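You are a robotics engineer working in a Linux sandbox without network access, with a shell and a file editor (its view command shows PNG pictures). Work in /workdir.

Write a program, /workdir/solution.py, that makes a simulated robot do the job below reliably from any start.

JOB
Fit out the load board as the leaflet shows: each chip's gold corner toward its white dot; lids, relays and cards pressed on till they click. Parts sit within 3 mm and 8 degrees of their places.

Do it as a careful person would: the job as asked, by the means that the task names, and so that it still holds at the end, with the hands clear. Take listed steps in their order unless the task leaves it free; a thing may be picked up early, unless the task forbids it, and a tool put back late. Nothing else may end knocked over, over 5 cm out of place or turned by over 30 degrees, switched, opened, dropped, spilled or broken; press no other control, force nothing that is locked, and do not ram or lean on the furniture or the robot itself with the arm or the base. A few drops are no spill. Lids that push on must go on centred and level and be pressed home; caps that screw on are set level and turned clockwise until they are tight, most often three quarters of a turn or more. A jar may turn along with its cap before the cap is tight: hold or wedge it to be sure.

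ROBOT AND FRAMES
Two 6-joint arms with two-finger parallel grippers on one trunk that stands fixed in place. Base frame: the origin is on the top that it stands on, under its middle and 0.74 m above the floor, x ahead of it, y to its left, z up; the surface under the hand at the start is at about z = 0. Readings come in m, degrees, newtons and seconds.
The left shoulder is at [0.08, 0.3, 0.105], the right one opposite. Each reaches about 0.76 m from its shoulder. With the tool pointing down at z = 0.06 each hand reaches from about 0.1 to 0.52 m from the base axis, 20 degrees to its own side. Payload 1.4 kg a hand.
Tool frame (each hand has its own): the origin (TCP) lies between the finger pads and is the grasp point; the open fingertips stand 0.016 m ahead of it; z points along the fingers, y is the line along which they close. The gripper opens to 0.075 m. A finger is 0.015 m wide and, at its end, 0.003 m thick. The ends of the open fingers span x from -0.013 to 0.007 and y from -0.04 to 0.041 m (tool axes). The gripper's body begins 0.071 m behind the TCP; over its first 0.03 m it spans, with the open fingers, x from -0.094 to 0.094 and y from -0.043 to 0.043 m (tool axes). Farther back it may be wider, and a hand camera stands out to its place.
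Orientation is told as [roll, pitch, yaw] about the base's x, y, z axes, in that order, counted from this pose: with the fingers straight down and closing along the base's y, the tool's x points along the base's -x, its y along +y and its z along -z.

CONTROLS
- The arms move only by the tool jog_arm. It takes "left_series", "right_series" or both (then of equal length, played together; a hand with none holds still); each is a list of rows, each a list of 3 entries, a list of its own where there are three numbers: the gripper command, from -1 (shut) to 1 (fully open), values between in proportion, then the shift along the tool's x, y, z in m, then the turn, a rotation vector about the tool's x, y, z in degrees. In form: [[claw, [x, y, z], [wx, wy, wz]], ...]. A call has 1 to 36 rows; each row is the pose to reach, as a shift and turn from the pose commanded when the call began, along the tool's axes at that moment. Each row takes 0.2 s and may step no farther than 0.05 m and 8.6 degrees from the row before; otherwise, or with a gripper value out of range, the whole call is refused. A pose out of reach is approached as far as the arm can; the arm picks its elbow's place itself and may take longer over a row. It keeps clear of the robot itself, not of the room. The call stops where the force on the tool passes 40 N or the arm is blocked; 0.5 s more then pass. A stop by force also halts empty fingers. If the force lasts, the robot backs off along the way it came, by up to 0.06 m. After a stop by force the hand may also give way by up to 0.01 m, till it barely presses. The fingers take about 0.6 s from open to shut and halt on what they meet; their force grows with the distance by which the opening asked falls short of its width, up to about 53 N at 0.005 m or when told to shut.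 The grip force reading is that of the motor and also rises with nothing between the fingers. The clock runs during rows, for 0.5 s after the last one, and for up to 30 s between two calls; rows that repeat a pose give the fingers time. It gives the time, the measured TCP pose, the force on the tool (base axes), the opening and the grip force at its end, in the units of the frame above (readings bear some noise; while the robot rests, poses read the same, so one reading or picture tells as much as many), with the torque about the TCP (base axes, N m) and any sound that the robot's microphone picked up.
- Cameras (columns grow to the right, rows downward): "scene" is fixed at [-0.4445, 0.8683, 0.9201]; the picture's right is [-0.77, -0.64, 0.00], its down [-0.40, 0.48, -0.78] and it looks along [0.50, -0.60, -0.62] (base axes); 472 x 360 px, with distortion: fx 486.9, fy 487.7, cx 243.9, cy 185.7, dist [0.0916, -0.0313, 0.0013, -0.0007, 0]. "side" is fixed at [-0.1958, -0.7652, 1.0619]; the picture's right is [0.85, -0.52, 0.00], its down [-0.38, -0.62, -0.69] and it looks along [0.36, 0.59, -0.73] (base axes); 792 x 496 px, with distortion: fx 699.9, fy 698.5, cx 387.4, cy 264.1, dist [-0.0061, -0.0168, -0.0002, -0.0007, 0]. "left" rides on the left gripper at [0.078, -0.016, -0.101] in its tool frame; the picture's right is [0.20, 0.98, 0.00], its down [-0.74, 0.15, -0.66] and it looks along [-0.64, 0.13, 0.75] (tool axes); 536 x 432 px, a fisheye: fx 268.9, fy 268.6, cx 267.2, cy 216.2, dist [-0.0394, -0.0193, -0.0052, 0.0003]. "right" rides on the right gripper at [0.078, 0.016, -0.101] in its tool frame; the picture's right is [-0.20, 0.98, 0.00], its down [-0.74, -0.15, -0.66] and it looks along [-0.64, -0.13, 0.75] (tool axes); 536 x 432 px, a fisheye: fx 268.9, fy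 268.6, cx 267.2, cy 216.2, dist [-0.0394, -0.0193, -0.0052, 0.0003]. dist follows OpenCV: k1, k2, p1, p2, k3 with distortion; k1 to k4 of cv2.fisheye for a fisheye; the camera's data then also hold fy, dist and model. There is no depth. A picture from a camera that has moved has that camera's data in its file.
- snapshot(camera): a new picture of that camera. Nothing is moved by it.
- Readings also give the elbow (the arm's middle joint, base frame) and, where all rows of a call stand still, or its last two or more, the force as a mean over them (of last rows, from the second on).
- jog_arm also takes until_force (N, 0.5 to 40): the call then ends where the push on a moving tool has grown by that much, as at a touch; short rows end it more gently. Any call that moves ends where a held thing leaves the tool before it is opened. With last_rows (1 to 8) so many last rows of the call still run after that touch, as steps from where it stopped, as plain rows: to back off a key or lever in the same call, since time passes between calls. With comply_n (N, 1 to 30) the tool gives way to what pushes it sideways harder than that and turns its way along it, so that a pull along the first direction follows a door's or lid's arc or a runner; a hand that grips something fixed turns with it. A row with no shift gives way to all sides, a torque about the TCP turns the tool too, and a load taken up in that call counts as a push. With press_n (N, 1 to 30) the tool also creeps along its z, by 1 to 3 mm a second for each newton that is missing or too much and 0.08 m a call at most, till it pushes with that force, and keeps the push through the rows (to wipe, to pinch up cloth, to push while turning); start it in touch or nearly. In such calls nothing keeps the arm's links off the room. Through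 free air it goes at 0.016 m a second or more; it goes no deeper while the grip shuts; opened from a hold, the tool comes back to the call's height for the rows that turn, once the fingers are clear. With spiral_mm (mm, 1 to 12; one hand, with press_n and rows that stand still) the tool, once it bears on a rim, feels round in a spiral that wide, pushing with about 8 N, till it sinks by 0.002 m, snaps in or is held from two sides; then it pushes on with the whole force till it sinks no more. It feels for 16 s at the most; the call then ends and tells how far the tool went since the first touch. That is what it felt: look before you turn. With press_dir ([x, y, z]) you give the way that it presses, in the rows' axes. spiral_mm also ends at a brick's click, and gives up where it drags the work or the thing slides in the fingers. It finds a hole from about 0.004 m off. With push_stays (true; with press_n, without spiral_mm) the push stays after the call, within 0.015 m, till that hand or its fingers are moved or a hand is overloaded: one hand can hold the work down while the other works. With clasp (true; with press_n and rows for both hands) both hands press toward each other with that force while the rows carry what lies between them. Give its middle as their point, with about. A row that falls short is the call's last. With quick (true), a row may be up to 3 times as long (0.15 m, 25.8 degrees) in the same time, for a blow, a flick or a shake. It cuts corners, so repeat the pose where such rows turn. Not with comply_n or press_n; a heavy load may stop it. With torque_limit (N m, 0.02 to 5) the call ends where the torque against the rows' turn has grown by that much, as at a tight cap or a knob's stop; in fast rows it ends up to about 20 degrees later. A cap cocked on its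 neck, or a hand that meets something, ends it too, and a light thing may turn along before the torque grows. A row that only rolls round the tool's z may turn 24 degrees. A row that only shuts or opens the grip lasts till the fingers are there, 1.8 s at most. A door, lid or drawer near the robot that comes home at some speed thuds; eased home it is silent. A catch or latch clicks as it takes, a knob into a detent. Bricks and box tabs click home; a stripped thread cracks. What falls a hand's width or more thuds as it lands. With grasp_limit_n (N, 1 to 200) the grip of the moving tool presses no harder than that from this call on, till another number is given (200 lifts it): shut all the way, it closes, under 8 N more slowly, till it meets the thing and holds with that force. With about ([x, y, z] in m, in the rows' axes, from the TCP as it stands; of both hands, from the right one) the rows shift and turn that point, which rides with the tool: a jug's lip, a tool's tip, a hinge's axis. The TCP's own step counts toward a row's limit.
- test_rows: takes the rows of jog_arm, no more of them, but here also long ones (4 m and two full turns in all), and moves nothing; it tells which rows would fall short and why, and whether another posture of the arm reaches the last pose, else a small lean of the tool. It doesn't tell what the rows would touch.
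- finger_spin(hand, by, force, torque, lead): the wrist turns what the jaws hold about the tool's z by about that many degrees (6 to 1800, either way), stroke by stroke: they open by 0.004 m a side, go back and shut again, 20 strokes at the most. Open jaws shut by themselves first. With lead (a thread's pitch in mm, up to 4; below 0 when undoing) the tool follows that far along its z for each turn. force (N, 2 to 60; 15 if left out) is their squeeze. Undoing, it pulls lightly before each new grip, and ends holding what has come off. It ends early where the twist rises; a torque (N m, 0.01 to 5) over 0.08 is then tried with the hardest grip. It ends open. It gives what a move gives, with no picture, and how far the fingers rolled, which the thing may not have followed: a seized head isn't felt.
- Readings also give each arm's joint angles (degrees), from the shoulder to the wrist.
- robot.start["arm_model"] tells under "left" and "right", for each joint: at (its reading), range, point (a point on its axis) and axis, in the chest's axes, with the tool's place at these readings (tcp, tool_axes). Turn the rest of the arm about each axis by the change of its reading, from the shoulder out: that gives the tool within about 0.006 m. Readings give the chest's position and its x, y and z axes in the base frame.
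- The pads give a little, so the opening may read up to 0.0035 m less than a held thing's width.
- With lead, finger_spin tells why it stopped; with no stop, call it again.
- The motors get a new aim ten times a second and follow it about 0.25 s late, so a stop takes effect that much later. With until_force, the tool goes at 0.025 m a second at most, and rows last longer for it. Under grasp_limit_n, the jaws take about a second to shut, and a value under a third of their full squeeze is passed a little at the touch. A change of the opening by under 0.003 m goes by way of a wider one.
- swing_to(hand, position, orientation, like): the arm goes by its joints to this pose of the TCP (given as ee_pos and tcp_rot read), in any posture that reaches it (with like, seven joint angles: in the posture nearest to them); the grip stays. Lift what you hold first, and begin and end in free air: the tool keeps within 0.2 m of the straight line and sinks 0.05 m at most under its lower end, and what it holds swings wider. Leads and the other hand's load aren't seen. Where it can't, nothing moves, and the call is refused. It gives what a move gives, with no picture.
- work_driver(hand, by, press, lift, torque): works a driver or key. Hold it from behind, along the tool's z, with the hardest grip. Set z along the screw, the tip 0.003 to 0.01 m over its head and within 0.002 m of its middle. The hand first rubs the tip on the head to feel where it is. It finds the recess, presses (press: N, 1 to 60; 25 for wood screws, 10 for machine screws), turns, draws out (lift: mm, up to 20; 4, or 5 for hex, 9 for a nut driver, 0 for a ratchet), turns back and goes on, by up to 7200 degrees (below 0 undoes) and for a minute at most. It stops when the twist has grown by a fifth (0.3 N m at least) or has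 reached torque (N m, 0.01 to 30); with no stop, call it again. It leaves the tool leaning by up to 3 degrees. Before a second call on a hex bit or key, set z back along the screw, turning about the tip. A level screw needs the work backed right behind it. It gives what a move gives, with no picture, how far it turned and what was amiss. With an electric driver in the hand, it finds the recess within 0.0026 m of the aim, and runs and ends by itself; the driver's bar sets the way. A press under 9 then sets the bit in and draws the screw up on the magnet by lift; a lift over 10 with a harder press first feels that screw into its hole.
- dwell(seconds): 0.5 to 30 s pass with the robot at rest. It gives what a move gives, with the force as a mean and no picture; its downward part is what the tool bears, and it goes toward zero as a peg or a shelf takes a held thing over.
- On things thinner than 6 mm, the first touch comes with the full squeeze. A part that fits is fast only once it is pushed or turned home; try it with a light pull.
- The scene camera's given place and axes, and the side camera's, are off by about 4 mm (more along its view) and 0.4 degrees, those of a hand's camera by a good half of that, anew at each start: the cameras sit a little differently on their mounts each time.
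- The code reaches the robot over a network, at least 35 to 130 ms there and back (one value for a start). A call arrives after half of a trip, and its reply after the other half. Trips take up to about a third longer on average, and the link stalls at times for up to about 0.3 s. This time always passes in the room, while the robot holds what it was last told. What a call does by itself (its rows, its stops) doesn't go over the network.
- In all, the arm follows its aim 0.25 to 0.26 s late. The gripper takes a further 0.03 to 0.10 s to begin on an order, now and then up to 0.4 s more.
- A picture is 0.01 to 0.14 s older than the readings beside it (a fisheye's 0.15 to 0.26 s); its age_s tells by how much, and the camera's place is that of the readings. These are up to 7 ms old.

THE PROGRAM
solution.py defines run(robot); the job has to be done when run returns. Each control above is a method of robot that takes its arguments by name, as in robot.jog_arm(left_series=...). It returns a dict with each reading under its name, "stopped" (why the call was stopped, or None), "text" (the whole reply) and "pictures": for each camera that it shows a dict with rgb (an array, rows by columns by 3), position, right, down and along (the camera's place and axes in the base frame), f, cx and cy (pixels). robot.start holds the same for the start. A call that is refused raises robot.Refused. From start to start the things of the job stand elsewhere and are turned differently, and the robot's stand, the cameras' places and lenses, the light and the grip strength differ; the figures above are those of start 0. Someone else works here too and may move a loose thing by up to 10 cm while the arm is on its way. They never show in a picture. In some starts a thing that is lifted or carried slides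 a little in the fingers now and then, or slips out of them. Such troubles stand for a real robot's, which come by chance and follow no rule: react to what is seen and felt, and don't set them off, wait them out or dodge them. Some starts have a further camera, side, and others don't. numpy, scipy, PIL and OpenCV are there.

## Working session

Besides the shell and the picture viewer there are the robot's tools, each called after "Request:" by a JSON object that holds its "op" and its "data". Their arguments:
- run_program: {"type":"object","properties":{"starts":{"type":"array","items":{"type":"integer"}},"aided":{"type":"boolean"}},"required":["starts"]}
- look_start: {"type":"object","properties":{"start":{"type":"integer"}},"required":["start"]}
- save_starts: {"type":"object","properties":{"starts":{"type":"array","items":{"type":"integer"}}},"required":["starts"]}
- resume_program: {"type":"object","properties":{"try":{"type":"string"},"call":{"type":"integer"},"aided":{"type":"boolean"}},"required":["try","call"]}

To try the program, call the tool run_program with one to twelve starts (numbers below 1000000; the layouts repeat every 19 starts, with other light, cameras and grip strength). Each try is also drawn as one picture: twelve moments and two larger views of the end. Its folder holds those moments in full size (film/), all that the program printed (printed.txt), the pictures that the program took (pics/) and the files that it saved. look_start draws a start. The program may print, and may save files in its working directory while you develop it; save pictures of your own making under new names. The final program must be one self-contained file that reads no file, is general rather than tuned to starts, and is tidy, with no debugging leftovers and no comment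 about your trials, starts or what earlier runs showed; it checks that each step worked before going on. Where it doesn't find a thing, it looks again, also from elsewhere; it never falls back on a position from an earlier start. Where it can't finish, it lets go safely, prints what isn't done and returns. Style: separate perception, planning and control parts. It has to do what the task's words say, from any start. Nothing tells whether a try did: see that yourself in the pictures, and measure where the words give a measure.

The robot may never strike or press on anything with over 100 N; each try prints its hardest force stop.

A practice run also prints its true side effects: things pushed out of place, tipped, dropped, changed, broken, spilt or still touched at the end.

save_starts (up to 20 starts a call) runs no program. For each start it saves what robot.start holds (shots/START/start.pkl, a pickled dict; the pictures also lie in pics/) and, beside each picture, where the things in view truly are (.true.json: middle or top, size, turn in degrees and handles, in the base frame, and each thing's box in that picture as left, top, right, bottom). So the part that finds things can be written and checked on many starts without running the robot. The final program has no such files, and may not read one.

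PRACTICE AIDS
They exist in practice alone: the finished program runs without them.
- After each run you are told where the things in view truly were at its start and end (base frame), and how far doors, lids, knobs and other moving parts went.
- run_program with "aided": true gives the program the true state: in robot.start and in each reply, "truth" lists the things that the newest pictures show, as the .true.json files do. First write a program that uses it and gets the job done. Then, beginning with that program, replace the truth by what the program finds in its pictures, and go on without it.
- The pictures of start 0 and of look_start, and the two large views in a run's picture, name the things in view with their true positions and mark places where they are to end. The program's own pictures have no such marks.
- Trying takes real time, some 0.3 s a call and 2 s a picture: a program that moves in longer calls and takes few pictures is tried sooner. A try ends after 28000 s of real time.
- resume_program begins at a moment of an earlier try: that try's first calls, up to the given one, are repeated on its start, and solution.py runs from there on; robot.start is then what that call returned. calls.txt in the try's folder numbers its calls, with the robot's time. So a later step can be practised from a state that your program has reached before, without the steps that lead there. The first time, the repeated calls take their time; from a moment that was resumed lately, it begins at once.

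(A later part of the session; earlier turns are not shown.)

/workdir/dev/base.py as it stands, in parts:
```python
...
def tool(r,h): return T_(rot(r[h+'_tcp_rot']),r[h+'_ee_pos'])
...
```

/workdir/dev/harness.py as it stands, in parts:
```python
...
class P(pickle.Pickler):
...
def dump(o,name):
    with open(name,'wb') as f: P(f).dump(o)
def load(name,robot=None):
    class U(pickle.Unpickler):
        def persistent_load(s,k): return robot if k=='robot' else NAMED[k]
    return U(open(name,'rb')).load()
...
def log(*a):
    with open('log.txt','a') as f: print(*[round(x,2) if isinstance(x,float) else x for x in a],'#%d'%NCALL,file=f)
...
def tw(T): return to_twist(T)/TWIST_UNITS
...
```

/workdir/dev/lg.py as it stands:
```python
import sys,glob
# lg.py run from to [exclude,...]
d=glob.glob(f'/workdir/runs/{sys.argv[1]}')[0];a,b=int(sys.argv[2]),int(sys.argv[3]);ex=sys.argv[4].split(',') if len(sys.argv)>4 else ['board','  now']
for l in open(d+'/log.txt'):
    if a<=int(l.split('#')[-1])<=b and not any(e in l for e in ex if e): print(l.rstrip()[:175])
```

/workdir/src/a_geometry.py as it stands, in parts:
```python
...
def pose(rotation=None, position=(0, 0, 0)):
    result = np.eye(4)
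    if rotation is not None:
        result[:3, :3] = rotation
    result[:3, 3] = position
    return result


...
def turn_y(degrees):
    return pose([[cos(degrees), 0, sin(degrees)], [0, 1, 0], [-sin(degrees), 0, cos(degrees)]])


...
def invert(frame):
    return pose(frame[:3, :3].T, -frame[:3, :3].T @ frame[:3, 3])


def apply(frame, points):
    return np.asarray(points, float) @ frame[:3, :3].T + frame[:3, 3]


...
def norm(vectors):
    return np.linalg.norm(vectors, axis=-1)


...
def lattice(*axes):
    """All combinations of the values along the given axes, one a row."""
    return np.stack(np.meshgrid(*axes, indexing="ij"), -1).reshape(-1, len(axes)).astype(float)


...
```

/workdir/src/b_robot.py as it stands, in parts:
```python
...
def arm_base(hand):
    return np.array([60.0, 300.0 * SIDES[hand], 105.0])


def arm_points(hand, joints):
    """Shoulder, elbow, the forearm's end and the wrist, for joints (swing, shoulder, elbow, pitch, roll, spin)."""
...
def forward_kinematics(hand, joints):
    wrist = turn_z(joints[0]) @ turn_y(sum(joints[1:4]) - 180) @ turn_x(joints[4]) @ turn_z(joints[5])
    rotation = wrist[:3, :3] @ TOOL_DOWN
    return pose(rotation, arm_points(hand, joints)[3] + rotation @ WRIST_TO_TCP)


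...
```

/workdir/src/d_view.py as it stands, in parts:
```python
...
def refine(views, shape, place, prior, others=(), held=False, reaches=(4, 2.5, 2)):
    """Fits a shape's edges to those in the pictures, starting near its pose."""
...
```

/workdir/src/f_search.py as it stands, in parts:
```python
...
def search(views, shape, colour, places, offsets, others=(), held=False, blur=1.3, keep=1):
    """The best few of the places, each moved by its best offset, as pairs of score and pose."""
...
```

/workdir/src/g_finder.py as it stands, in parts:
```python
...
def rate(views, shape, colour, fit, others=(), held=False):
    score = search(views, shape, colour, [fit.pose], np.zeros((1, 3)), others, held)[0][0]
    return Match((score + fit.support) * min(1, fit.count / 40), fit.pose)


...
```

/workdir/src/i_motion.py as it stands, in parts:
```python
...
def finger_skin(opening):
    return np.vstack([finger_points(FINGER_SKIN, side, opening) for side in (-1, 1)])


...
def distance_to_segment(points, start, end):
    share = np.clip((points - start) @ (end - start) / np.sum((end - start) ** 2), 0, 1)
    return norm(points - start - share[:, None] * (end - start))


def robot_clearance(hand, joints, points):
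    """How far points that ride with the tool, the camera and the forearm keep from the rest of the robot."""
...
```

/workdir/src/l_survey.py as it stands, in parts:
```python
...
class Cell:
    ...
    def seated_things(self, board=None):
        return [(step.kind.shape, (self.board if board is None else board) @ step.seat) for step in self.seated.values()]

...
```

```bash
cd /workdir; cat src/f_search.py; ls ck/keep | sed 's/_[0-9]*_held.pkl//' | sort | uniq -c; ls ck | grep 027_start3 | tr '\n' ' '
```

```text
from e_calibration import *


# ======================================================================================================================
# Perception: colours, and the search for a shape of a given colour
# ======================================================================================================================

TABLE_RGB = np.array([100.0, 126.0, 155.0])

# Ranges of log(B / R), log(G * G / (R * B)) and brightness, in a picture balanced so that the table shows as above.
COLOURS = {
    "table": ((0.31, 0.66), (-0.14, 0.20), (0.42, 1.6)),
    "green": ((-0.10, 0.95), (0.22, 3.0), (0.2, 1.6)),
    "tan": ((-0.64, -0.06), (-0.18, 0.38), (0.5, 2.0)),
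    "blue": ((0.70, 3.0), (-0.55, 0.12), (0.3, 2.0)),
    "black": ((-0.25, 0.38), (-0.35, 0.22), (-1.0, 0.55)),
    "white": ((-0.18, 0.27), (-0.22, 0.14), (0.5, 3.0)),
    "grey": ((0.02, 0.31), (-0.22, 0.10), (0.42, 1.3)),
    "orange": ((-3.0, -0.62), (-0.48, 0.42), (0.3, 3.0)),
    "yellow": ((-3.0, -0.45), (0.42, 3.0), (0.4, 3.0)),
    "gold": ((-3.0, -0.35), (-0.55, 3.0), (0.5, 3.0)),
    "red": ((-3.0, -0.25), (-3.0, -0.50), (0.3, 3.0)),
}
COLOUR_SOFTNESS = (0.10, 0.12, 0.12)


def table_colour(view):
    """The colour that the table has in this picture, or None if too little of it shows."""
    spots = lattice(np.arange(-450, 451, 15), np.arange(-450, 451, 15), [0]) + (*view.eye[:2], 0)
    colours = lookup(view.rgb, view.project(spots[view.shows(spots)])) + 4.0
    blueness = np.log(colours[:, 2] / colours[:, 0])
    bluish = (blueness > 0.22) & (blueness < 0.8) & (colours[:, 2] > 1.05 * colours[:, 1]) & (colours[:, 2] > 70)
    return np.median(colours[bluish], 0) if bluish.sum() > 60 else None


def likeness(view, colour, rgb):
    """How well pixels of the view go with a named colour, from 0 to 1."""
    balanced = (rgb + np.float32(4)) * (TABLE_RGB / view.table_colour).astype(np.float32)
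    red, green, blue = np.moveaxis(np.log(balanced), -1, 0)
    measures = (blue - red, 2 * green - red - blue, balanced.max(-1) / np.float32(TABLE_RGB.max()))
    return np.max([np.prod([np.clip(np.minimum(measure - low, high - measure) / softness + 0.5, 0, 1)
                            for measure, (low, high), softness in zip(measures, COLOURS[name], COLOUR_SOFTNESS)], 0)
                   for name in colour.split(" or ")], 0)


def evidence(view, colour, middle, radius, blur):
    """Colour likeness and gradient tensor in a window round a point, and the window's corner."""
    half = int(1.15 * radius / view.pixel_size(middle)) + 10
    corner = np.clip(view.project(middle).astype(int) - half, 0, np.array(view.rgb.shape[1::-1]) - 8)
    window = view.rgb[corner[1]:corner[1] + 2 * half, corner[0]:corner[0] + 2 * half]
    smooth = cv2.GaussianBlur(window.astype(np.float32), (0, 0), 0.6 * blur)
    across, down = cv2.Sobel(smooth, -1, 1, 0) / 8, cv2.Sobel(smooth, -1, 0, 1) / 8
    tensor = np.dstack([(across * across).mean(2), (across * down).mean(2), (down * down).mean(2)])
    return cv2.GaussianBlur(likeness(view, colour, smooth), (0, 0), 0.5 * blur), tensor, corner


def match_scores(view, shape, colour, places, offsets, others=(), held=False, blur=1.3):
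    """How well the shape fits the picture at each place, moved by each offset, and how much of it is in sight."""
    middle = apply(places[0], shape.middle())
    moves = (view.project(middle + offsets) - view.project(middle))[:, None]
    like, tensor, corner = evidence(view, colour, middle, shape.radius() + norm(offsets).max() + 6, blur)
    scores, counts = np.zeros((len(places), len(offsets))), np.zeros(len(places))
    for index, place in enumerate(places):
        points, tangents, _ = visible_edges(view, shape, place, others, held)
        if len(points) < 12:
            continue
        points, tangents = points[::1 + len(points) // 130], tangents[::1 + len(points) // 130]
        eye = apply(invert(place), view.eye)
        aside = unit(np.cross(tangents, points - eye)) * 1.4 * blur * view.pixel_size(middle)
        ahead, behind = (shape.blocks(eye, points + side * aside, np.inf, 0.0) for side in (1, -1))
        outline = ahead != behind
        if outline.sum() < 6:
            continue
        inward = (aside * np.where(ahead, 1, -1)[:, None])[outline]
        inside, outside = (lookup(like, view.project(apply(place, points[outline] + side * inward)) - corner + moves)
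                           for side in (1, -1))
        pixels, normals = image_normals(view, place, points, tangents)
        xx, xy, yy = np.moveaxis(lookup(tensor, pixels - corner + moves), -1, 0)
        across = np.maximum(0, xx * normals[:, 0] ** 2 + 2 * xy * normals.prod(1) + yy * normals[:, 1] ** 2)
        across, along = np.sqrt(across), np.sqrt(np.maximum(0, xx + yy - across))
        sharpness = (np.maximum(0, across - along) / (across + 2)).mean(1)
        scores[index] = inside.mean(1) - 0.7 * outside.mean(1) + sharpness
        counts[index] = len(points)
    return scores, counts


def search(views, shape, colour, places, offsets, others=(), held=False, blur=1.3, keep=1):
    """The best few of the places, each moved by its best offset, as pairs of score and pose."""
    scores, counts = zip(*[match_scores(view, shape, colour, places, offsets, others, held, blur) for view in views])
    shares = np.minimum(np.array(counts), 40)[..., None]
    scores = (np.array(scores) * shares).sum(0) / np.maximum(shares.sum(0), 20)
    return [(scores[index].max(), pose(position=offsets[scores[index].argmax()]) @ places[index])
            for index in np.argsort(-scores.max(1))[:keep]]


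def flat_offsets(reach, step):
    offsets = lattice(np.arange(-reach, reach + 0.01, step), np.arange(-reach, reach + 0.01, step), [0])
    return offsets[norm(offsets) <= 1.1 * reach]


def turned_about(place, point, turn):
    """The pose turned, in the world's axes, about a point."""
    return pose(position=point) @ turn @ pose(position=-np.asarray(point)) @ place
     23 026_start1
     48 027_start10
     47 027_start16
     64 027_start3
     60 027_start7
027_start3_0@173.8.pkl 027_start3_10@690.2.pkl 027_start3_11@723.9.pkl 027_start3_12@787.0.pkl 027_start3_13@996.9.pkl 027_start3_14@1094.9.pkl 027_start3_15@1193.1.pkl 027_start3_1@204.4.pkl 027_start3_2@237.9.pkl 027_start3_3@270.8.pkl 027_start3_4@305.8.pkl 027_start3_5@370.6.pkl 027_start3_6@402.6.pkl 027_start3_7@436.9.pkl 027_start3_8@634.3.pkl 027_start3_9@663.4.pkl 027_start3_survey@109.6.pkl 
```

```bash
cd /workdir; cat > dev/h1.py <<'F'
from harness import *
import re
def cases(runs):
    out=[]
    for run in runs:
        cks=sorted(glob.glob(f'/workdir/ck/{run}_*@*'),key=lambda f:float(f.split('@')[1][:-4]))
        calls={l.split()[1]:int(l.split()[3]) for l in open(f'/workdir/runs/{run}/log.txt') if l.startswith('CK')}
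        L=open(f'/workdir/runs/{run}/log.txt').read().split('\n');first=False;cur=None
        for l in L:
            if l.startswith('CK'):
                f=[c for c in cks if f'{run}_{l.split()[1]}@' in c][0];job=load(f);job.survey=None;cur=job.cell
            if l.startswith(' closed'): first=True
            if l.startswith('  held') and first:
                first=False;n=int(l.split('#')[-1]);kind,view,held=load(f'/workdir/ck/keep/{run}_{n:04d}_held.pkl')
                out.append((run,n,kind,view,held,[(BOARD,cur.board)]+cur.seated_things()))
    return out
if __name__=='__main__':
    C=cases(['027_start3','027_start7','027_start10','027_start16']);dump(C,'/workdir/ck/heldcases.pkl');print(len(C))
F
python dev/h1.py; cat > dev/h2.py <<'F'
from harness import *
C=load('/workdir/ck/heldcases.pkl')
SP=(1.5,0.3,1.5,0.4,0.6,0.4)
for run,n,kind,view,held,others in sorted(C,key=lambda c:c[2].name):
    pads=view.tool@pose(position=PAD_MIDDLE)
    def fitted(g):
        f=refine([view],kind.shape,g,Prior(g,pads,SP),others,held=True);return rate([view],kind.shape,kind.colour,f,others,True),f
    m,f=fitted(held);d=lambda P,Q:tw(invert(pads)@P@invert(Q)@pads)
    slides=lattice(np.arange(-9,9.1),[0],np.arange(-5.4,10.1))@pads[:3,:3].T
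    t0=time.time();R=search([view],kind.shape,kind.colour,[pads@turn_y(t)@invert(pads)@held for t in range(-24,25,3)],slides,others,True,keep=17)
    A=[fitted(g) for _,g in R];t1=time.time()-t0
    near=[a for a in A if norm(d(a[0].pose,m.pose)[[0,2]])<1.2 and abs(d(a[0].pose,m.pose)[4])<2.5];far=[a for a in A if not any(a is b for b in near)]
    b=max(far,key=lambda a:a[0].quality)
    print(run[9:],n,kind.name[:9],'q %.2f s %.2f n %d'%(m.quality,f.support,f.count),d(m.pose,held)[[0,2,4]].round(1),'near %.2f'%max([a[0].quality for a in near],default=0),'far %+.2f s %.2f n %d'%(b[0].quality-m.quality,b[1].support,b[1].count),d(b[0].pose,m.pose)[[0,2,4]].round(1))
print(t1)
F
python dev/h2.py
```

```text
79
3 149 chip q 2.24 s 0.80 n 94 [-0.8  0.4 -0. ] near 2.24 far -0.03 s 0.75 n 95 [-0.1  0.7  3. ]
3 176 chip q 2.02 s 0.81 n 91 [-0.9 -0.5 -0. ] near 0.00 far +0.05 s 0.83 n 91 [-0.6  0.4 -2.9]
7 145 chip q 2.05 s 0.82 n 94 [-0.9  0.  -0.1] near 2.04 far -0.07 s 0.81 n 93 [-0.6  1.  -2.6]
7 164 chip q 2.21 s 0.90 n 96 [ 0.4  0.1 -0.1] near 2.21 far +0.03 s 0.90 n 94 [-0.9  1.3 -2.5]
7 179 chip q 2.07 s 0.80 n 94 [ 0.3 -0.  -0.1] near 2.01 far -0.08 s 0.73 n 96 [ 1.7 -2.7  2.8]
10 153 chip q 2.20 s 0.82 n 95 [ 0.7 -0.5 -0. ] near 0.00 far -0.06 s 0.81 n 95 [ 0.6 -1.1 -0. ]
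10 175 chip q 1.95 s 0.77 n 92 [-0.3 -0.5  0. ] near 0.00 far +0.00 s 0.80 n 92 [-0.1 -0.7 -5.6]
16 159 chip q 2.21 s 0.85 n 95 [-0.6  0.   0.1] near 2.23 far -0.15 s 0.81 n 95 [-0.3  0.3 -2.8]
16 186 chip q 2.14 s 0.80 n 94 [-0.8 -0.3  0. ] near 2.12 far -0.08 s 0.73 n 98 [ 1.6 -2.2  2.8]
3 104 chip nest q 2.24 s 0.77 n 295 [-0.3 -0.5 -0. ] near 2.24 far -0.37 s 0.58 n 294 [-0.1  1.   5.4]
3 127 chip nest q 2.28 s 0.79 n 294 [-0.4 -0.3 -0.4] near 2.29 far -0.36 s 0.67 n 293 [-0.4  0.  -3.6]
7 99 chip nest q 2.20 s 0.76 n 294 [ 0.9 -0.8 -0.3] near 2.20 far -0.33 s 0.60 n 294 [0.1 0.9 5.8]
7 119 chip nest q 2.03 s 0.83 n 242 [-0.2 -1.8 -0.7] near 2.04 far -0.09 s 0.76 n 259 [-0.3  0.3  2.6]
10 111 chip nest q 1.99 s 0.71 n 296 [ 1.9 -0.4 -0.2] near 1.99 far -0.22 s 0.55 n 295 [0.1 0.9 5.8]
10 130 chip nest q 2.07 s 0.73 n 294 [-0.1 -1.3 -0.1] near 2.06 far -0.29 s 0.56 n 294 [0.  1.  5.9]
16 103 chip nest q 2.09 s 0.72 n 291 [ 1.5 -1.2 -0.1] near 2.09 far -0.16 s 0.63 n 286 [0.4 0.4 5.2]
16 121 chip nest q 1.90 s 0.78 n 185 [ 0.1  0.3 -0.2] near 1.95 far +0.32 s 0.76 n 109 [ 2.7  6.5 15.3]
16 136 chip nest q 2.15 s 0.73 n 293 [ 0.  -0.8 -0.1] near 2.15 far -0.29 s 0.60 n 294 [-0.   1.1  5.7]
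3 61 contact b q 2.24 s 0.89 n 213 [-0.9 -1.  -0.4] near 2.24 far -0.15 s 0.73 n 213 [ 0.4 -0.4  2.8]
3 84 contact b q 2.23 s 0.90 n 213 [ 0.3 -0.4 -0.5] near 2.23 far -0.19 s 0.72 n 213 [ 0.4 -0.2  3.2]
7 61 contact b q 2.22 s 0.90 n 212 [-0.2 -0.4 -0.5] near 2.23 far -0.26 s 0.68 n 213 [ 0.4 -0.1  3.9]
7 80 contact b q 2.16 s 0.88 n 199 [-0.9 -0.6 -0.1] near 2.16 far -0.23 s 0.69 n 199 [ 0.2 -1.6 -3.4]
10 63 contact b q 2.14 s 0.87 n 213 [-0.8 -0.6 -0.2] near 2.14 far -0.21 s 0.70 n 212 [-0.3 -0.4 -3. ]
10 90 contact b q 2.14 s 0.86 n 213 [ 0.1 -0.4 -0.2] near 2.14 far -0.24 s 0.68 n 213 [-0.2 -0.5 -3.2]
16 57 contact b q 2.27 s 0.88 n 213 [ 0.5 -0.7 -0.5] near 2.27 far -0.31 s 0.72 n 212 [-0.2 -0.5 -3.1]
16 80 contact b q 2.10 s 0.76 n 191 [0.1 0.2 0.1] near 2.10 far -0.33 s 0.60 n 179 [-0.5 -0.  -5.7]
3 261 heat sink q 2.04 s 0.86 n 66 [-1.4 -0.3  0. ] near 2.04 far -0.22 s 0.73 n 67 [-0.2  0.3 -8.8]
3 338 heat sink q 2.04 s 0.89 n 66 [ 0.3 -0.2  0.2] near 2.03 far -0.30 s 0.74 n 69 [ 0.4 -0.5 -9. ]
3 373 heat sink q 2.41 s 0.92 n 65 [-1.4  1.1  0.1] near 2.42 far -0.21 s 0.79 n 76 [ 0.2  0.2 -6.2]
7 249 heat sink q 1.81 s 0.85 n 65 [-0.3  0.1  0. ] near 1.81 far -0.19 s 0.74 n 64 [ 1.2 -1.2  2.1]
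7 272 heat sink q 1.50 s 0.84 n 66 [ 0.4 -0.6  0.2] near 1.50 far -0.23 s 0.71 n 66 [-0.5  0.5 -3.2]
10 244 heat sink q 1.81 s 0.83 n 65 [-0.6  0.5  0.3] near 1.81 far -0.22 s 0.61 n 66 [ 0.7 -2.4 -2.6]
10 264 heat sink q 1.97 s 0.81 n 68 [ 0.3 -1.  -0.3] near 1.96 far -0.05 s 0.71 n 68 [-2.3  3.3 -3.5]
16 252 heat sink q 1.78 s 0.87 n 66 [-0.5 -0.4  0.2] near 1.78 far -0.11 s 0.78 n 65 [ 0.9 -0.9  1.8]
16 271 heat sink q 2.07 s 0.72 n 65 [-0.3 -0.1  0.2] near 2.06 far -0.06 s 0.65 n 65 [-2.4  3.  -3.3]
3 395 orange re q 2.34 s 0.85 n 45 [-0.4 -0.5 -0.5] near 2.33 far -0.09 s 0.92 n 45 [-1.8  2.1  3.7]
3 439 orange re q 1.74 s 0.85 n 52 [ 0.  -0.6  0.6] near 1.79 far +0.04 s 0.69 n 50 [-2.8  5.1  5.3]
3 476 orange re q 1.60 s 0.66 n 49 [ 0.1 -2.5 -0.1] near 1.60 far +0.02 s 0.78 n 31 [ 0.6  5.4 18.1]
3 576 orange re q 1.75 s 0.77 n 64 [ 0.3 -0.9  0.1] near 0.00 far -0.29 s 0.49 n 41 [-1.9  5.1 -9.1]
7 299 orange re q 2.36 s 0.84 n 44 [-0.1 -0.4 -0.3] near 0.00 far -0.24 s 0.75 n 43 [-3.1  3.7  3.5]
7 348 orange re q 2.07 s 0.81 n 48 [ 0.3 -0.4 -0.3] near 0.00 far -0.04 s 0.86 n 49 [-0.7  0.9  3.3]
7 376 orange re q 1.87 s 0.73 n 52 [ 0.2 -0.5 -0.3] near 1.88 far -0.01 s 0.77 n 51 [-0.8  1.2  3.6]
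10 287 orange re q 2.45 s 0.92 n 43 [-0.4  0.1 -0.2] near 0.00 far -0.25 s 0.76 n 43 [-2.9  3.9 -0. ]
10 355 orange re q 2.38 s 0.87 n 44 [-0.3 -0.5 -0.4] near 2.24 far -0.12 s 0.73 n 43 [-2.   2.8  0.2]
10 392 orange re q 1.73 s 0.79 n 47 [-1.2 -0.5  0.3] near 0.00 far -0.37 s 0.53 n 45 [-3.3  6.2  5.5]
16 312 orange re q 2.29 s 0.88 n 44 [ 0.2  0.3 -0.2] near 0.00 far -0.34 s 0.76 n 43 [-4.7  5.5  3.2]
16 365 orange re q 1.98 s 0.76 n 62 [ 0.8  0.3 -0.3] near 1.97 far +0.07 s 0.80 n 41 [-0.8  1.1  0.1]
16 398 orange re q 2.39 s 0.92 n 47 [ 0.4  0.1 -0.3] near 0.00 far -0.30 s 0.75 n 48 [-2.3  3.5  6. ]
3 602 red card q 2.17 s 0.71 n 297 [0.1 0.9 0.3] near 2.16 far -0.26 s 0.52 n 295 [-0.1 -1.5 -6. ]
3 620 red card q 2.46 s 0.84 n 284 [-0.1 -0.2  0.2] near 2.42 far -0.42 s 0.66 n 281 [-1.   2.2  5.3]
7 401 red card q 2.38 s 0.80 n 294 [ 1.  -0.7  0.6] near 2.40 far +0.04 s 0.84 n 295 [-0.1  0.5  2.6]
10 422 red card q 2.23 s 0.76 n 278 [-0.6 -0.3  0.4] near 2.21 far -0.46 s 0.50 n 295 [-1.1  0.7 -5.8]
10 464 red card q 2.24 s 0.75 n 298 [-0.2 -0.  -0.2] near 2.24 far -0.29 s 0.59 n 295 [-0.5  0.1 -5. ]
16 428 red card q 1.62 s 0.48 n 117 [ 0.8 -0.4 -0. ] near 0.00 far +0.02 s 0.50 n 118 [-1.6  1.   0.6]
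16 620 red card q 2.50 s 0.81 n 284 [ 0.6 -0.3  0.2] near 2.49 far -0.44 s 0.65 n 277 [-0.3  1.7  4. ]
3 216 socket li q 2.17 s 0.90 n 168 [-0.4 -0.4 -0.2] near 2.19 far -0.33 s 0.67 n 166 [-0.8  0.6 -4. ]
3 238 socket li q 2.30 s 0.87 n 166 [ 0.8 -0.3 -0.6] near 2.30 far -0.21 s 0.71 n 162 [-1.2  1.9 -4.1]
7 201 socket li q 2.10 s 0.90 n 168 [ 0.  -0.4  0.1] near 2.10 far -0.38 s 0.62 n 167 [-0.2 -0.6 -5.1]
7 225 socket li q 1.92 s 0.68 n 154 [ 0.7 -2.  -1.4] near 1.98 far +0.13 s 0.71 n 154 [-1.   1.4 -1.6]
10 200 socket li q 0.81 s 0.31 n 171 [0.8 1.3 0.3] near 0.00 far +1.25 s 0.86 n 168 [-3.3 -2.2 -2.3]
10 220 socket li q 2.06 s 0.77 n 157 [-0.1 -0.3 -0.1] near 2.06 far -0.66 s 0.52 n 160 [ 2.6  2.2 -8.5]
16 208 socket li q 2.02 s 0.87 n 168 [ 0.1 -0.5 -0.3] near 2.02 far -0.34 s 0.62 n 166 [-1.1  1.2 -4.2]
16 231 socket li q 1.86 s 0.80 n 167 [ 0.1  0.  -0.1] near 1.89 far -0.04 s 0.76 n 168 [ 0.8 -1.3  1.5]
3 415 white rel q 2.03 s 0.67 n 46 [-0.1  0.6  0.4] near 0.00 far +0.31 s 0.83 n 45 [ 0.7 -0.8 -3.2]
7 323 white rel q 1.55 s 0.66 n 45 [0.1 0.5 0.2] near 0.00 far +0.16 s 0.81 n 44 [-0.7  1.1  2.8]
10 312 white rel q 1.41 s 0.63 n 49 [-0.3 -0.6 -0.1] near 0.00 far +0.04 s 0.63 n 40 [ -2.5   2.6 -11.9]
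10 333 white rel q 2.16 s 0.75 n 62 [-0.1  0.2 -0.5] near 0.00 far -0.22 s 0.70 n 37 [-2.   1.9 -2.5]
16 337 white rel q 2.25 s 0.75 n 45 [ 0.4 -0.9 -0.3] near 2.38 far -0.03 s 0.85 n 45 [-1.5  1.9  3.5]
3 650 yellow ca q 2.37 s 0.78 n 226 [ 0.  -1.1  0.2] near 2.37 far +0.03 s 0.78 n 223 [ 1.4 -2.4  1.5]
3 668 yellow ca q 2.49 s 0.89 n 294 [ 0.8 -1.6  0.4] near 2.49 far -0.07 s 0.83 n 293 [ 0.1 -0.6 -2.8]
7 431 yellow ca q 2.34 s 0.76 n 281 [ 0.2 -0.5  0.5] near 2.34 far -0.20 s 0.66 n 279 [ 0.3 -0.8 -2.5]
7 470 yellow ca q 1.03 s 0.44 n 221 [ 2.6 -1.2 -0.6] near 0.00 far +1.18 s 0.69 n 217 [-4.1 -6.1  4.3]
7 488 yellow ca q 2.36 s 0.84 n 280 [ 0.9 -1.1  0.4] near 2.39 far -0.11 s 0.76 n 278 [-0.1 -0.7 -2.5]
7 537 yellow ca q 2.24 s 0.68 n 282 [ 0.7 -0.7  0.7] near 2.24 far -0.26 s 0.61 n 282 [-0.1 -1.7 -3.6]
7 574 yellow ca q 2.29 s 0.72 n 282 [-0.6  0.5  0.2] near 2.29 far -0.28 s 0.67 n 282 [-0.6  1.1  2.3]
7 617 yellow ca q 2.35 s 0.82 n 287 [ 0.1 -1.1  0.5] near 2.41 far -0.13 s 0.74 n 286 [ 0.  -0.9 -2.7]
10 493 yellow ca q 2.06 s 0.72 n 278 [-1.5  0.8 -0.8] near 2.02 far +0.26 s 0.75 n 276 [-0.6  1.4  2. ]
10 507 yellow ca q 2.46 s 0.85 n 292 [0.2 0.4 0.3] near 2.46 far +0.03 s 0.88 n 294 [-0.2  0.6  2.9]
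16 636 yellow ca q 2.27 s 0.75 n 222 [ 0.3 -1.9 -0.2] near 2.26 far -0.03 s 0.70 n 224 [ 1.2 -1.7  1.1]
0.7564980983734131
```

```bash
cd /workdir; grep -n "passed its" runs/027_start10/trace.txt | cut -c1-400; python dev/lg.py 027_start10 301 325 xx; awk '$1>=312 && $1<=321' runs/027_start10/trace.txt | cut -c1-170
```

```text
444:444 776.3 jog l 2  [36.9, -20.3, 0.0, 145.2, 49.7, 95.2, 40.6] P [175, 197, 17] F [0.7, 1.1, 0.8] M [-0.11, -0.03, -0.01] w 54.8 stops so far: 1, the hardest at 40 N stopped in row 2 (left hand): the force on the tool passed its limit at 40 N (the readings are from after the stop); the commanded pose is now the mea
  board fit 0.89 784 #301
 SEAT orange relay in K1 2.38 [-0.23 -0.04  1.2  -0.95  0.54  0.21] #301
 TRUTH [-5.  3.  0.] -90.0 2 [0.015, 0.045] #301
CK 10 call 301 t 523.8 cpu 95 #301
white relay in K2 at [ 444. -200.   15.] right 2.3 ('final', 30, 30, 16, 32) #301
 inspect 2.34 [-0.23 -2.02 -0.43 -1.35  0.56 -0.  ] #305
 down [0.71 0.08 0.41 0.24 0.36 0.05] #308
 closed 14.9 [ 0.23 -0.01  0.55  0.29  0.16  0.14] #309
  held 0.74 49 [ 0.07  0.02 -1.66 -0.03 -2.08  0.07] #312
  board fit 0.84 424 #312
  board [ 0.3   1.23  0.29  0.12 -0.25  0.01] #312
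TROUBLE Stopped('the part has turned in the fingers') #312
  held 0.77 42 [-3.08 -0.37  4.31  0.52 -1.47 -0.22] #316
 set down [-0.22  0.8  -0.28  0.12  0.04 -0.06] [-0.41 -0.72 -0.28] #319
white relay in K2 at [160. 207.  15.] left 0.4 ('final', 0, 0, 16, 32) #322
312 snap 
313 549.6 jog r 2  [57.3, 55.2, 0.0, 38.4, 61.0, 70.5, -28.8] P [328, 184, 69] F [3.3, 5.5, 1.0] M [-0.04, 0.03, -0.01] w 14.9
314 550.8 jog r 3  [57.2, 56.0, 0.0, 32.9, 65.3, 70.4, -28.9] P [329, 183, 86] F [-2.0, -1.5, -0.2] M [-0.01, 0.02, -0.01] w 14.9
315 555.1 jog r 17  [80.8, 42.6, 0.0, 66.2, 49.5, 101.9, 32.8] P [152, 196, 39] F [-0.2, 5.7, 0.9] M [-0.07, 0.05, 0.01] w 14.9
316 snap 
317 556.3 jog r 2  [80.5, 42.7, 0.0, 66.3, 49.6, 100.8, 33.1] P [151, 196, 38] F [-0.2, 0.7, 1.2] M [0.0, -0.01, 0.01] w 14.9
318 557.3 jog r 2  [80.3, 42.8, 0.0, 66.3, 49.6, 100.8, 32.9] P [152, 195, 37] F [0.1, 0.2, 1.8] M [-0.02, 0.0, 0.0] w 14.9
319 558.3 jog r 2  [80.6, 42.8, 0.0, 67.7, 48.5, 100.7, 33.0] P [149, 194, 30] F [0.1, 2.9, 4.8] M [-0.07, -0.03, 0.02] w 14.9
320 559.3 jog r 2  [80.6, 42.8, 0.0, 67.7, 48.5, 100.7, 33.0] P [150, 194, 30] F [1.4, 4.2, 3.5] M [-0.09, 0.0, 0.03] w 14.9
321 560.5 jog r 2  [80.6, 42.7, 0.0, 68.7, 47.9, 100.7, 33.0] P [149, 192, 27] F [0.2, -2.6, -0.6] M [0.03, 0.0, 0.01] w 22.1
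```

```bash
cd /workdir; python dev/lg.py 027_start10 412 450 xx; awk '$1>=438 && $1<=448' runs/027_start10/trace.txt | cut -c1-170;  python dev/lg.py 027_start7 420 625 'board,  now,pushed,press'
```

```text
 inspect 2.57 [ 0.57 -1.62 -0.02  0.97 -0.36 -0.18] #414
 down [-0.33 -0.44 -1.27  0.02 -0.1   0.2 ] #417
 closed 54.9 [-0.58 -0.19 -1.33  0.04  0.1   0.29] #418
  held 0.76 278 [-0.63 -0.08 -0.24  0.14  0.75 -0.38] #422
  board fit 0.75 414 #422
  board [-1.02  0.93  0.2  -0.32  0.12  0.45] #422
  loosened [ -0.09 -10.97   8.32] 55.7 6.0 #424
  swung [-1.23  4.04  1.09] 55.8 5.7 #425
  held 0.83 279 [ 3.09 -0.05  2.16  0.59 89.03  0.3 ] #429
  tilt -89.03 [ 0.1  -0.83 45.37] true [([285, 297, 76], -121.0, 89)] #429
  held 0.76 279 [-0.63  0.03  1.34  0.05  1.63 -0.07] #431
  board fit 0.75 408 #431
  board [-0.16  0.57  0.14  0.1   0.08  0.09] #431
  loosened [ -0.43 -11.25   7.82] 55.6 5.3 #433
  swung [-1.07  3.94  0.74] 55.7 5.9 #434
  held 0.84 279 [ 3.15 -0.06  2.22  0.59 88.93  0.45] #438
  tilt -88.93 [ 0.1  -0.86 45.36] true [([286, 296, 77], -125.0, 89)] #438
TROUBLE Stopped('no clear way') #438
  held 0.84 280 [-0.29  0.03  0.77 -0.11  0.55  0.02] #442
TROUBLE again Stopped('stopped in row 2 (left hand): the force on the tool passed its limit at 40 N (the readings are from after the stop); the commanded pose is now the measu
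  held 0.83 279 [-0.07  0.01  0.13 -0.08  0.17 -0.01] #449
438 snap 
439 768.5 jog l 2  [16.0, -6.0, 0.0, 118.8, 68.4, 90.5, -69.8] P [285, 280, 89] F [0.6, 0.6, -1.4] M [-0.02, 0.01, 0.02] w 54.8
440 769.7 jog l 3  [16.1, -6.4, 0.0, 115.5, 72.1, 90.5, -69.7] P [284, 280, 104] F [0.3, 0.3, -1.2] M [-0.02, 0.01, -0.03] w 54.8
441 774.2 jog l 18  [36.4, -20.0, 0.0, 141.8, 53.7, 94.6, 40.4] P [176, 196, 31] F [1.1, -1.0, 1.6] M [0.0, 0.01, 0.03] w 54.8
442 snap 
443 775.4 jog l 2  [37.0, -20.3, 0.0, 144.2, 51.0, 95.3, 40.7] P [175, 197, 22] F [1.9, -0.3, -0.5] M [-0.01, 0.02, 0.01] w 54.8
444 776.3 jog l 2  [36.9, -20.3, 0.0, 145.2, 49.7, 95.2, 40.6] P [175, 197, 17] F [0.7, 1.1, 0.8] M [-0.11, -0.03, -0.01] w 54.8 stops so far: 1, the hardest at 40 N stop
445 777.1 swi l 0  [36.9, -20.3, 0.0, 145.2, 49.7, 95.2, 40.6] P [175, 197, 17] F [-0.7, -0.6, 0.7] M [-0.05, 0.0, 0.01] w 54.8 stops so far: 1, the hardest at 40 N
446 778.1 jog l 2  [36.9, -20.3, 0.0, 145.2, 49.7, 95.2, 40.6] P [175, 197, 17] F [0.0, -0.1, 0.2] M [-0.07, -0.02, 0.03] w 54.8 stops so far: 1, the hardest at 40 N
447 779.3 jog l 3  [36.7, -21.7, 0.0, 142.3, 54.0, 95.2, 40.5] P [175, 198, 33] F [-1.5, -1.5, -1.8] M [-0.06, -0.04, -0.03] w 54.8 stops so far: 1, the hardest at 40 N
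448 780.5 jog l 2  [36.7, -21.5, 0.0, 142.4, 53.7, 95.0, 40.5] P [175, 197, 32] F [-1.5, 0.2, 1.2] M [0.01, 0.0, -0.02] w 54.8 stops so far: 1, the hardest at 40 N
 SEAT red card in J1 2.15 [-0.06 -0.66  0.86 -0.88 -0.43  0.14] #420
 TRUTH [13. -1. -0.] -90.0 1 [0.016, 0.063] #420
CK 14 call 420 t 750.5 cpu 124 #420
yellow card in J2 at [399. -57.  12.] right 2.9 ('final', 7, 90, 56, 72) #420
 inspect 2.68 [ 1.24 -0.14 -0.1   1.8  -0.16  0.27] #424
 down [-0.09  0.31 -0.17 -0.15  0.33  0.12] #427
 closed 54.7 [ 0.4  -0.46 -0.3  -0.05  0.63  0.14] #428
  held 0.76 281 [ 0.09  0.07 -0.28 -0.04  1.21  0.15] #431
  loosened [-0.31  9.91  8.92] 55.7 5.9 #433
  swung [ 0.47 -4.28  3.69] 55.6 6.2 #434
  held 0.84 280 [-3.    0.05  8.22 -0.35 90.31 -0.31] #438
  tilt -90.31 [-0.08  5.56 44.87] true [([289, -47, 84], -105.0, 91)] #438
  held 0.71 279 [-0.4  -0.07  0.38 -0.34  1.56  0.17] #440
  loosened [-1.   12.07  7.85] 55.5 5.9 #442
  swung [ 0.5  -4.9   3.29] 55.5 5.7 #443
  held 0.81 298 [-2.59  0.15  8.03 -0.5  90.32 -1.15] #447
  tilt -90.32 [-0.06  5.06 44.9 ] true [([290, -47, 82], -117.0, 91)] #447
TROUBLE Stopped('stopped in row 28 (right hand): the force on the tool passed its limit at 41 N (the readings are from after the stop); the commanded pose is now the measured 
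  held 0.85 298 [-0.29 -0.02  0.56 -0.21  1.2   0.04] #453
 set down [-0.28  2.34  0.33  0.04 -0.11 -0.3 ] [0.18 0.21 2.36] #455
yellow card in J2 at [387.  75.   4.] left 3.6 ('stage [171.  76.   1.]', 0, 0, 56, 62) #458
 inspect 2.53 [ 0.51 -1.78 -0.49 -1.07  0.69 -0.56] #463
 down [ 4.15 -1.04  0.35  0.35  0.31 -0.03] #466
 closed 55.3 [ 3.62 -1.91  0.68  0.64  0.2  -0.1 ] #467
  held 0.76 229 [-3.58  0.2  -4.88  0.78  2.49 -2.43] #470
 set down [ 0.5   4.1   2.93 -0.23 -0.58  0.3 ] [-2.36 -0.5   4.45] #473
yellow card in J2 at [144.  75.   4.] right 1.7 ('final', 0, 82, 56, 72) #476
 inspect 2.68 [ 2.93  0.79 -3.51  0.53 -0.68 -0.49] #481
 down [ 0.37 -0.31  0.63 -0.15  0.06 -0.02] #484
 closed 54.5 [ 0.36 -0.39  0.53 -0.15  0.06  0.  ] #485
  held 0.85 281 [ 0.85  0.16 -0.73  0.15  1.23  0.41] #488
  loosened [-1.93  9.85  7.08] 55.6 6.0 #490
  swung [ 0.03 -5.07  3.56] 55.6 5.6 #491
  held 0.88 280 [ 4.34 -0.03  3.75 -0.92 82.56  0.25] #495
  tilt -82.57 [-0.07 -1.84 46.15] true [([289, -45, 77], 96.0, 83)] #495
  held 0.8 281 [-0.05  0.01  0.16  0.02  0.84  0.09] #497
  loosened [-0.24  9.85  6.74] 55.7 6.1 #499
  swung [ 0.05 -4.42  3.89] 55.7 6.3 #500
  held 0.91 278 [ 5.12 -0.01  4.58 -0.56 79.29 -0.2 ] #504
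  tilt -79.3 [-0.05 -1.03 46.43] true [([290, -45, 76], 89.0, 78)] #504
  held 0.77 278 [-0.11 -0.02  0.39 -0.07  0.71  0.17] #506
TROUBLE Stopped('the part has turned in the fingers') #506
  held 0.89 278 [ 0.16  0.06 -0.59  0.19 -1.   -0.14] #510
 set down [-0.53  0.27  0.5  -0.06  0.03 -0.11] [ 0.21 -0.53  0.53] #512
yellow card in J2 at [388.  76.  16.] right 1.9 ('final', 25, 75, 56, 72) #515
 inspect 2.64 [ 1.05  7.35 -7.06 32.32  0.   -0.01] #518
yellow card in J2 at [383.  77.   5.] right 2.9 ('final', 15, 98, 56, 72) #518
 inspect 1.96 [  6.37  34.16  44.66 117.95  12.22   2.54] #521
yellow card in J2 at [391.  86.  20.] left 9.3 DRAG [-17.5  -30.31   0.  ] #521
 inspect 2.62 [  -9.58  -24.57   51.56 -117.75  -12.02   -2.5 ] #526
yellow card in J2 at [382.  77.   4.] right 3.0 ('final', 15, 98, 56, 72) #526
 inspect 2.66 [ 2.04  2.39  2.97 -0.06 -0.12 -0.31] #531
 down [-0.06 -0.23 -0.08  0.33  0.21  0.08] #533
 closed 54.7 [-0.23  0.55  0.54 -0.   -0.    0.26] #534
  held 0.69 282 [ 0.67  0.06 -0.46 -0.07  1.39 -0.2 ] #537
  loosened [-2.61 10.62 10.62] 55.5 6.9 #539
  swung [-0.34 -4.65  3.3 ] 55.5 4.8 #540
  held 0.81 282 [ 4.93  0.14  5.66 -0.3  99.08 -0.33] #544
  tilt -99.08 [-0.14  0.92 47.05] true [([287, -45, 83], -94.0, 100)] #544
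  held 0.7 281 [-0.27 -0.13  0.23 -0.61  1.22  0.36] #546
  loosened [-2.66 10.2  15.09] 55.6 6.5 #548
  swung [ 0.77 -4.22  2.86] 55.6 5.5 #549
  held 0.81 282 [ 6.1   0.24  4.98 -0.37 98.71 -2.02] #553
  tilt -98.73 [-0.15  0.69 47.15] true [([290, -45, 82], -88.0, 100)] #553
TROUBLE Stopped('out of reach') #554
  held 0.83 281 [-0.41  0.    0.96  0.25  1.6   0.04] #559
 set down [ 0.34  1.66 -0.92  0.18 -0.18 -0.29] [-0.34 -1.13  1.52] #562
yellow card in J2 at [388.  75.   4.] right 3.1 ('final', 15, 98, 56, 72) #565
 inspect 2.66 [-2.47  3.07  1.77  0.38 -0.05 -0.28] #568
 down [-0.09  0.23  0.2   0.02 -0.12  0.09] #570
 closed 54.9 [-2.1  -1.   -0.11  0.09 -0.32  0.01] #571
  held 0.72 282 [-0.57  0.09  0.52 -0.2   0.31  0.4 ] #574
  loosened [2.49 9.73 9.68] 55.5 6.3 #576
  swung [-0.16 -4.86  2.99] 56.0 4.8 #577
  held 0.81 284 [ 3.07  0.15  8.87 -2.14 98.78 -0.26] #581
  tilt -98.81 [-0.02  3.12 47.19] true [([288, -46, 85], -97.0, 100)] #581
  held 0.73 281 [-0.4  -0.04  0.99 -0.1   2.18  0.08] #583
  loosened [-3.   10.68 10.44] 55.7 5.9 #585
  swung [-0.26 -3.92  2.61] 55.7 5.0 #586
  held 0.93 88 [ -1.58  -0.03  -2.24   0.28 -30.94   0.89] #590
  tilt 30.94 [-0.05 -3.08 43.6 ] true [([289, -44, 86], -90.0, 102)] #590
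TROUBLE Stopped('out of reach') #591
TROUBLE again Stopped('no clear way') #594
TROUBLE again Stopped('no clear way') #596
yellow card in J2 at [ 224. -128.   33.] right 0.5 ('final', 2, 0, 10.5, 26.5) #600
 inspect 1.11 [-38.71   9.24  -8.68  64.48  62.16  73.73] #603
TROUBLE Lost('the yellow card is not where it was seen') #603
 find yellow card [(np.float64(2.61), [238.0, -194.0, 17.0], np.float64(0.15))] #607
yellow card in J2 at [ 238. -194.   17.] right 1.8 ('final', 1, 82, 56, 72) #607
 inspect 2.68 [ 0.69  0.79  0.05  0.94 -0.08 -0.15] #610
 down [-0.67 -0.13 -0.01 -0.05 -0.12  0.05] #613
 closed 54.4 [-1.36 -0.11 -0.51  0.06 -0.41  0.16] #614
  held 0.82 288 [ 0.01  0.15 -0.72  0.04  1.37  0.39] #617
  loosened [-0.48 10.64  6.57] 55.8 5.6 #619
  swung [1.92 4.34 3.54] 55.6 4.4 #620
  held 0.91 248 [-1.92  0.04  2.28 -0.09 11.32 -0.13] #624
  tilt -11.32 [-0.19 -3.68 44.93] true [([292, -18, 59], 90.0, 10)] #624
```

```bash
cd /workdir; cat > dev/t.py <<'F'
from harness import *
import re
# all 'would meet the robot's body' events
for f in sorted(glob.glob('/workdir/runs/0[12]*/trace.txt')):
    for l in open(f):
        if "out of reach" in l:
            h='left' if ' l ' in l[:24] else 'right';j=eval(re.search(r'\[[^\]]*\]',l[l.index('[',0):]).group(0)) if '{' not in l else None
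            if j is None: continue
            q=np.array([-j[0],j[1],j[3],j[4],j[5]-90,j[6]]);P=eval(re.search(r'P (\[[^\]]*\])',l).group(1));w=float(re.search(r' w ([\d.]+)',l).group(1))
            best=min(((norm(forward_kinematics(h,q*s)[:3,3]-P),tuple(s)) for s in lattice([1],[1],[1],[1],(1,-1),(1,-1))))
            q=q*best[1];fs=finger_skin(w)
            print(f.split('/')[3],l.split()[0],h,q,round(best[0]),'clear',round(robot_clearance(h,q,np.vstack([BODY_SKIN,fs]))),'cam',round(robot_clearance(h,q,CAMERA_SKIN*(1,-SIDES[h],1))),l[l.index('can:')+5:].strip()[:90])
F
python dev/t.py
```

```text
027_start16 503 left [ 87.5   4.7 130.6  77.8 -41.7 -49.4] 1 clear 10 cam -10 row 16 (row 16: the arm would meet the robot's body; short by 0.01 m and 1.0 degrees)
027_start16 507 left [ 87.6   5.3 130.6  78.5 -41.7 -49.2] 0 clear 8 cam -11 row 2 (row 2: the arm would meet the robot's body; short by 0.008 m and 1.0 degrees)
027_start16 509 left [ 87.6   5.7 131.1  77.4 -41.7 -49.2] 0 clear 8 cam -11 row 1 (row 1: the arm would meet the robot's body; short by 0.005 m and 0.0 degrees)
027_start16 513 left [ 87.4   5.1 130.5  78.4 -41.7 -49.3] 1 clear 9 cam -10 row 1 (row 1: the arm would meet the robot's body; short by 0.008 m and 0.0 degrees)
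027_start16 563 left [ 23.1 -31.3 142.3  70.1   3.1 -79.2] 0 clear 1 cam 74 row 2 (row 2: the arm would meet the robot's body; short by 0.013 m and 1.0 degrees)
027_start16 581 left [ 30.8 -31.9 142.8  69.6  -2.7 -86.3] 1 clear 1 cam 75 row 2 (row 2: the arm would meet the robot's body; short by 0.006 m and 0.0 degrees)
027_start16 598 left [ 23.4 -29.5 141.8  73.2  26.5 102.9] 1 clear 2 cam 83 row 2 (row 2: the arm would meet the robot's body; short by 0.014 m and 0.0 degrees)
027_start7 554 right [-22.   -2.9 158.4 -87.8  66.1 -17.7] 252 clear 144 cam 162 row 33 (row 33: joint 4 at its end (1 is at the shoulder); short by 0.021 m and 1.0 degree
027_start7 591 right [-62.2  22.3  92.5  86.9  13.6 -26. ] 381 clear 84 cam 89 row 9 (row 9: joint 4 at its end (1 is at the shoulder); short by 0.011 m and 0.0 degrees)
```

```bash
cd /workdir; cat > dev/t.py <<'F'
from harness import *
h='left';q=np.array([87.5,4.7,130.6,77.8,-41.7,-49.4])
tool=forward_kinematics(h,q);chain=arm_points(h,q);print(chain)
cam=apply(tool,CAMERA_MIDDLE*(1,-1,1));print('cam',cam,distance_to_segment(cam[None],*chain[:2])-17-48.5,(abs(cam-arm_base(h)*(1,1,0))-ARM_FOOT)-17)
P=apply(tool,np.vstack([BODY_SKIN,finger_skin(11)]));d=distance_to_segment(P,*chain[:2])-48.5;print(P[d.argmin()],d.min());d=(abs(P-arm_base(h)*(1,1,0))-ARM_FOOT).max(1);print(P[d.argmin()],d.min())
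P=apply(tool,CAMERA_SKIN*(1,-1,1));d=distance_to_segment(P,*chain[:2])-48.5;print(P[d.argmin()],d.min());d=(abs(P-arm_base(h)*(1,1,0))-ARM_FOOT).max(1);print(P[d.argmin()],d.min())
F
python dev/t.py; grep -l "probe.pkl" dev/*.py; cat dev/p2.py | head -40
```

```text
[[ 60.87 319.98 105.  ]
 [ 61.82 341.59 368.11]
 [ 71.19 556.33 236.19]
 [ 69.43 515.96 174.2 ]]
cam [ 24.5  390.29 159.77] [9.6] [-23.5  -38.71  82.77]
[119.95 414.88 144.43] 60.20052657647081
[117.61 424.92  69.46] 15.607377421919992
[ 57.1  362.17 145.19] -9.539280647193792
[ 36.26 371.28 117.27] 57.27457559409282
dev/g5.py
from c1 import *
from viz import sheet
OUT=load();TIGHT=1
COL=dict(block='tan',lid='black',nest='blue',chip='black or yellow',sink='silver',relay='orange',card='yellow')
def gather(k,S,H,name):
    out=[]
    for s,(cal,views) in OUT.items():
        off=cal.board[:3,3]-[290,{0:70,1:-30,7:76,11:-30}[s]+4,14.3]
        for v in views:
            if k=='board':
                if v.tag in('board','pins'):
                    f=refine([v],S,cal.board,Prior(cal.board,cal.board,[3]*3+[1]*3),reaches=(5,3,2))
                    if f.support>.55: out.append([v,f.pose,cal.board])
                continue
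            for t in v.truth or []:
                if name not in t['name'] or t['tilt'] not in(0,82): continue
                c=np.array(t['centre'])*1000+off
                if norm(c-v.eye)>235 or not v.shows(c+flat_offsets(25,12.5)).all(): continue
                col='red' if 'red' in t['name'] else 'white' if 'white' in t['name'] else COL[k]
                Rs=[turn_z(y)@turn_x(82.5) for y in range(0,360,4)] if k=='card' else [turn_z(t['yaw']+y) for y in(0,90,180,270)]
                sc,T=search([v],S,col,[pose(position=c)@R@shift(z=-H/2) for R in Rs],flat_offsets(9,1))[0]
                f=refine([v],S,T,Prior(T,pose(position=c),[3,3,2,1,1,4]))
                if f.support>.45: out.append([v,f.pose,T,t,sc])
    return out
def ba(obs,make,par,free,iters=6):
    for it in range(iters):
        S=make(par);Sd=[make({**par,k:par[k]+1e-4}) for k in free];Hs=np.eye(len(free))*.5;gs=np.zeros(len(free));sup=[]
        for o in obs:
            v=o[0];pr=Prior(o[2],pose(position=o[2][:3,3]),[5,5,.5 if TIGHT else 5,.3,.3,4]);f=refine([v],S,o[1],pr,reaches=(2.5,2));T=o[1]=f.pose;sup.append(f.support)
            eye=apply(invert(T),v.eye);smp=visible_edges(v,S,T);allp=S.edges(eye)[0];ix=cKDTree(allp).query(smp[0])[1]
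            e=find_edges(v,T,smp,3);j=abs(e.offsets).argmin(1);r=e.offsets[np.arange(len(j)),j];st=e.strengths[np.arange(len(j)),j]
            w=2*st**2/(st**2+9)/(1+(r/(1.5 if it<3 else .7))**2)**2*e.apart*(r<50);r=np.minimum(r,50)
            A=edge_jacobian(v,T,e.points,e.normals);B=np.stack([(((q.edges(eye)[0][ix]-allp[ix])/1e-4)*A[:,:3]).sum(1) if len(q.edges(eye)[0])==len(allp) else 0*r for q in Sd],1)
            pj=prior_terms(pr,T)[1];X=A.T@(B*w[:,None]);Hs+=B.T@(B*w[:,None])-X.T@np.linalg.solve(A.T@(A*w[:,None])+pj.T@pj,X);gs+=B.T@(w*r)
        for k,x in zip(free,np.linalg.solve(Hs,gs)): par[k]+=x
    print(len(obs),'support',np.mean(sup).round(2),', '.join(f'{k}={par[k]:.2f}±{s:.2f}' for k,s in zip(free,np.sqrt(np.diag(np.linalg.inv(Hs))))))
if __name__=='__main__':
  for k in sys.argv[1:]:
    mk,name,par,H=P[k];obs=gather(k,mk(par),H,name);print(k,end=' ')
    ba(obs,mk,par,[x for x in par if x not in dict(board=['pl'],sink=['h'],relay=['h','pl','pw'],card=['h','pl'],chip=['h','s'],block=['h'],lid=['h'],nest=['h']).get(k,['l'])]);S=mk(par)
```

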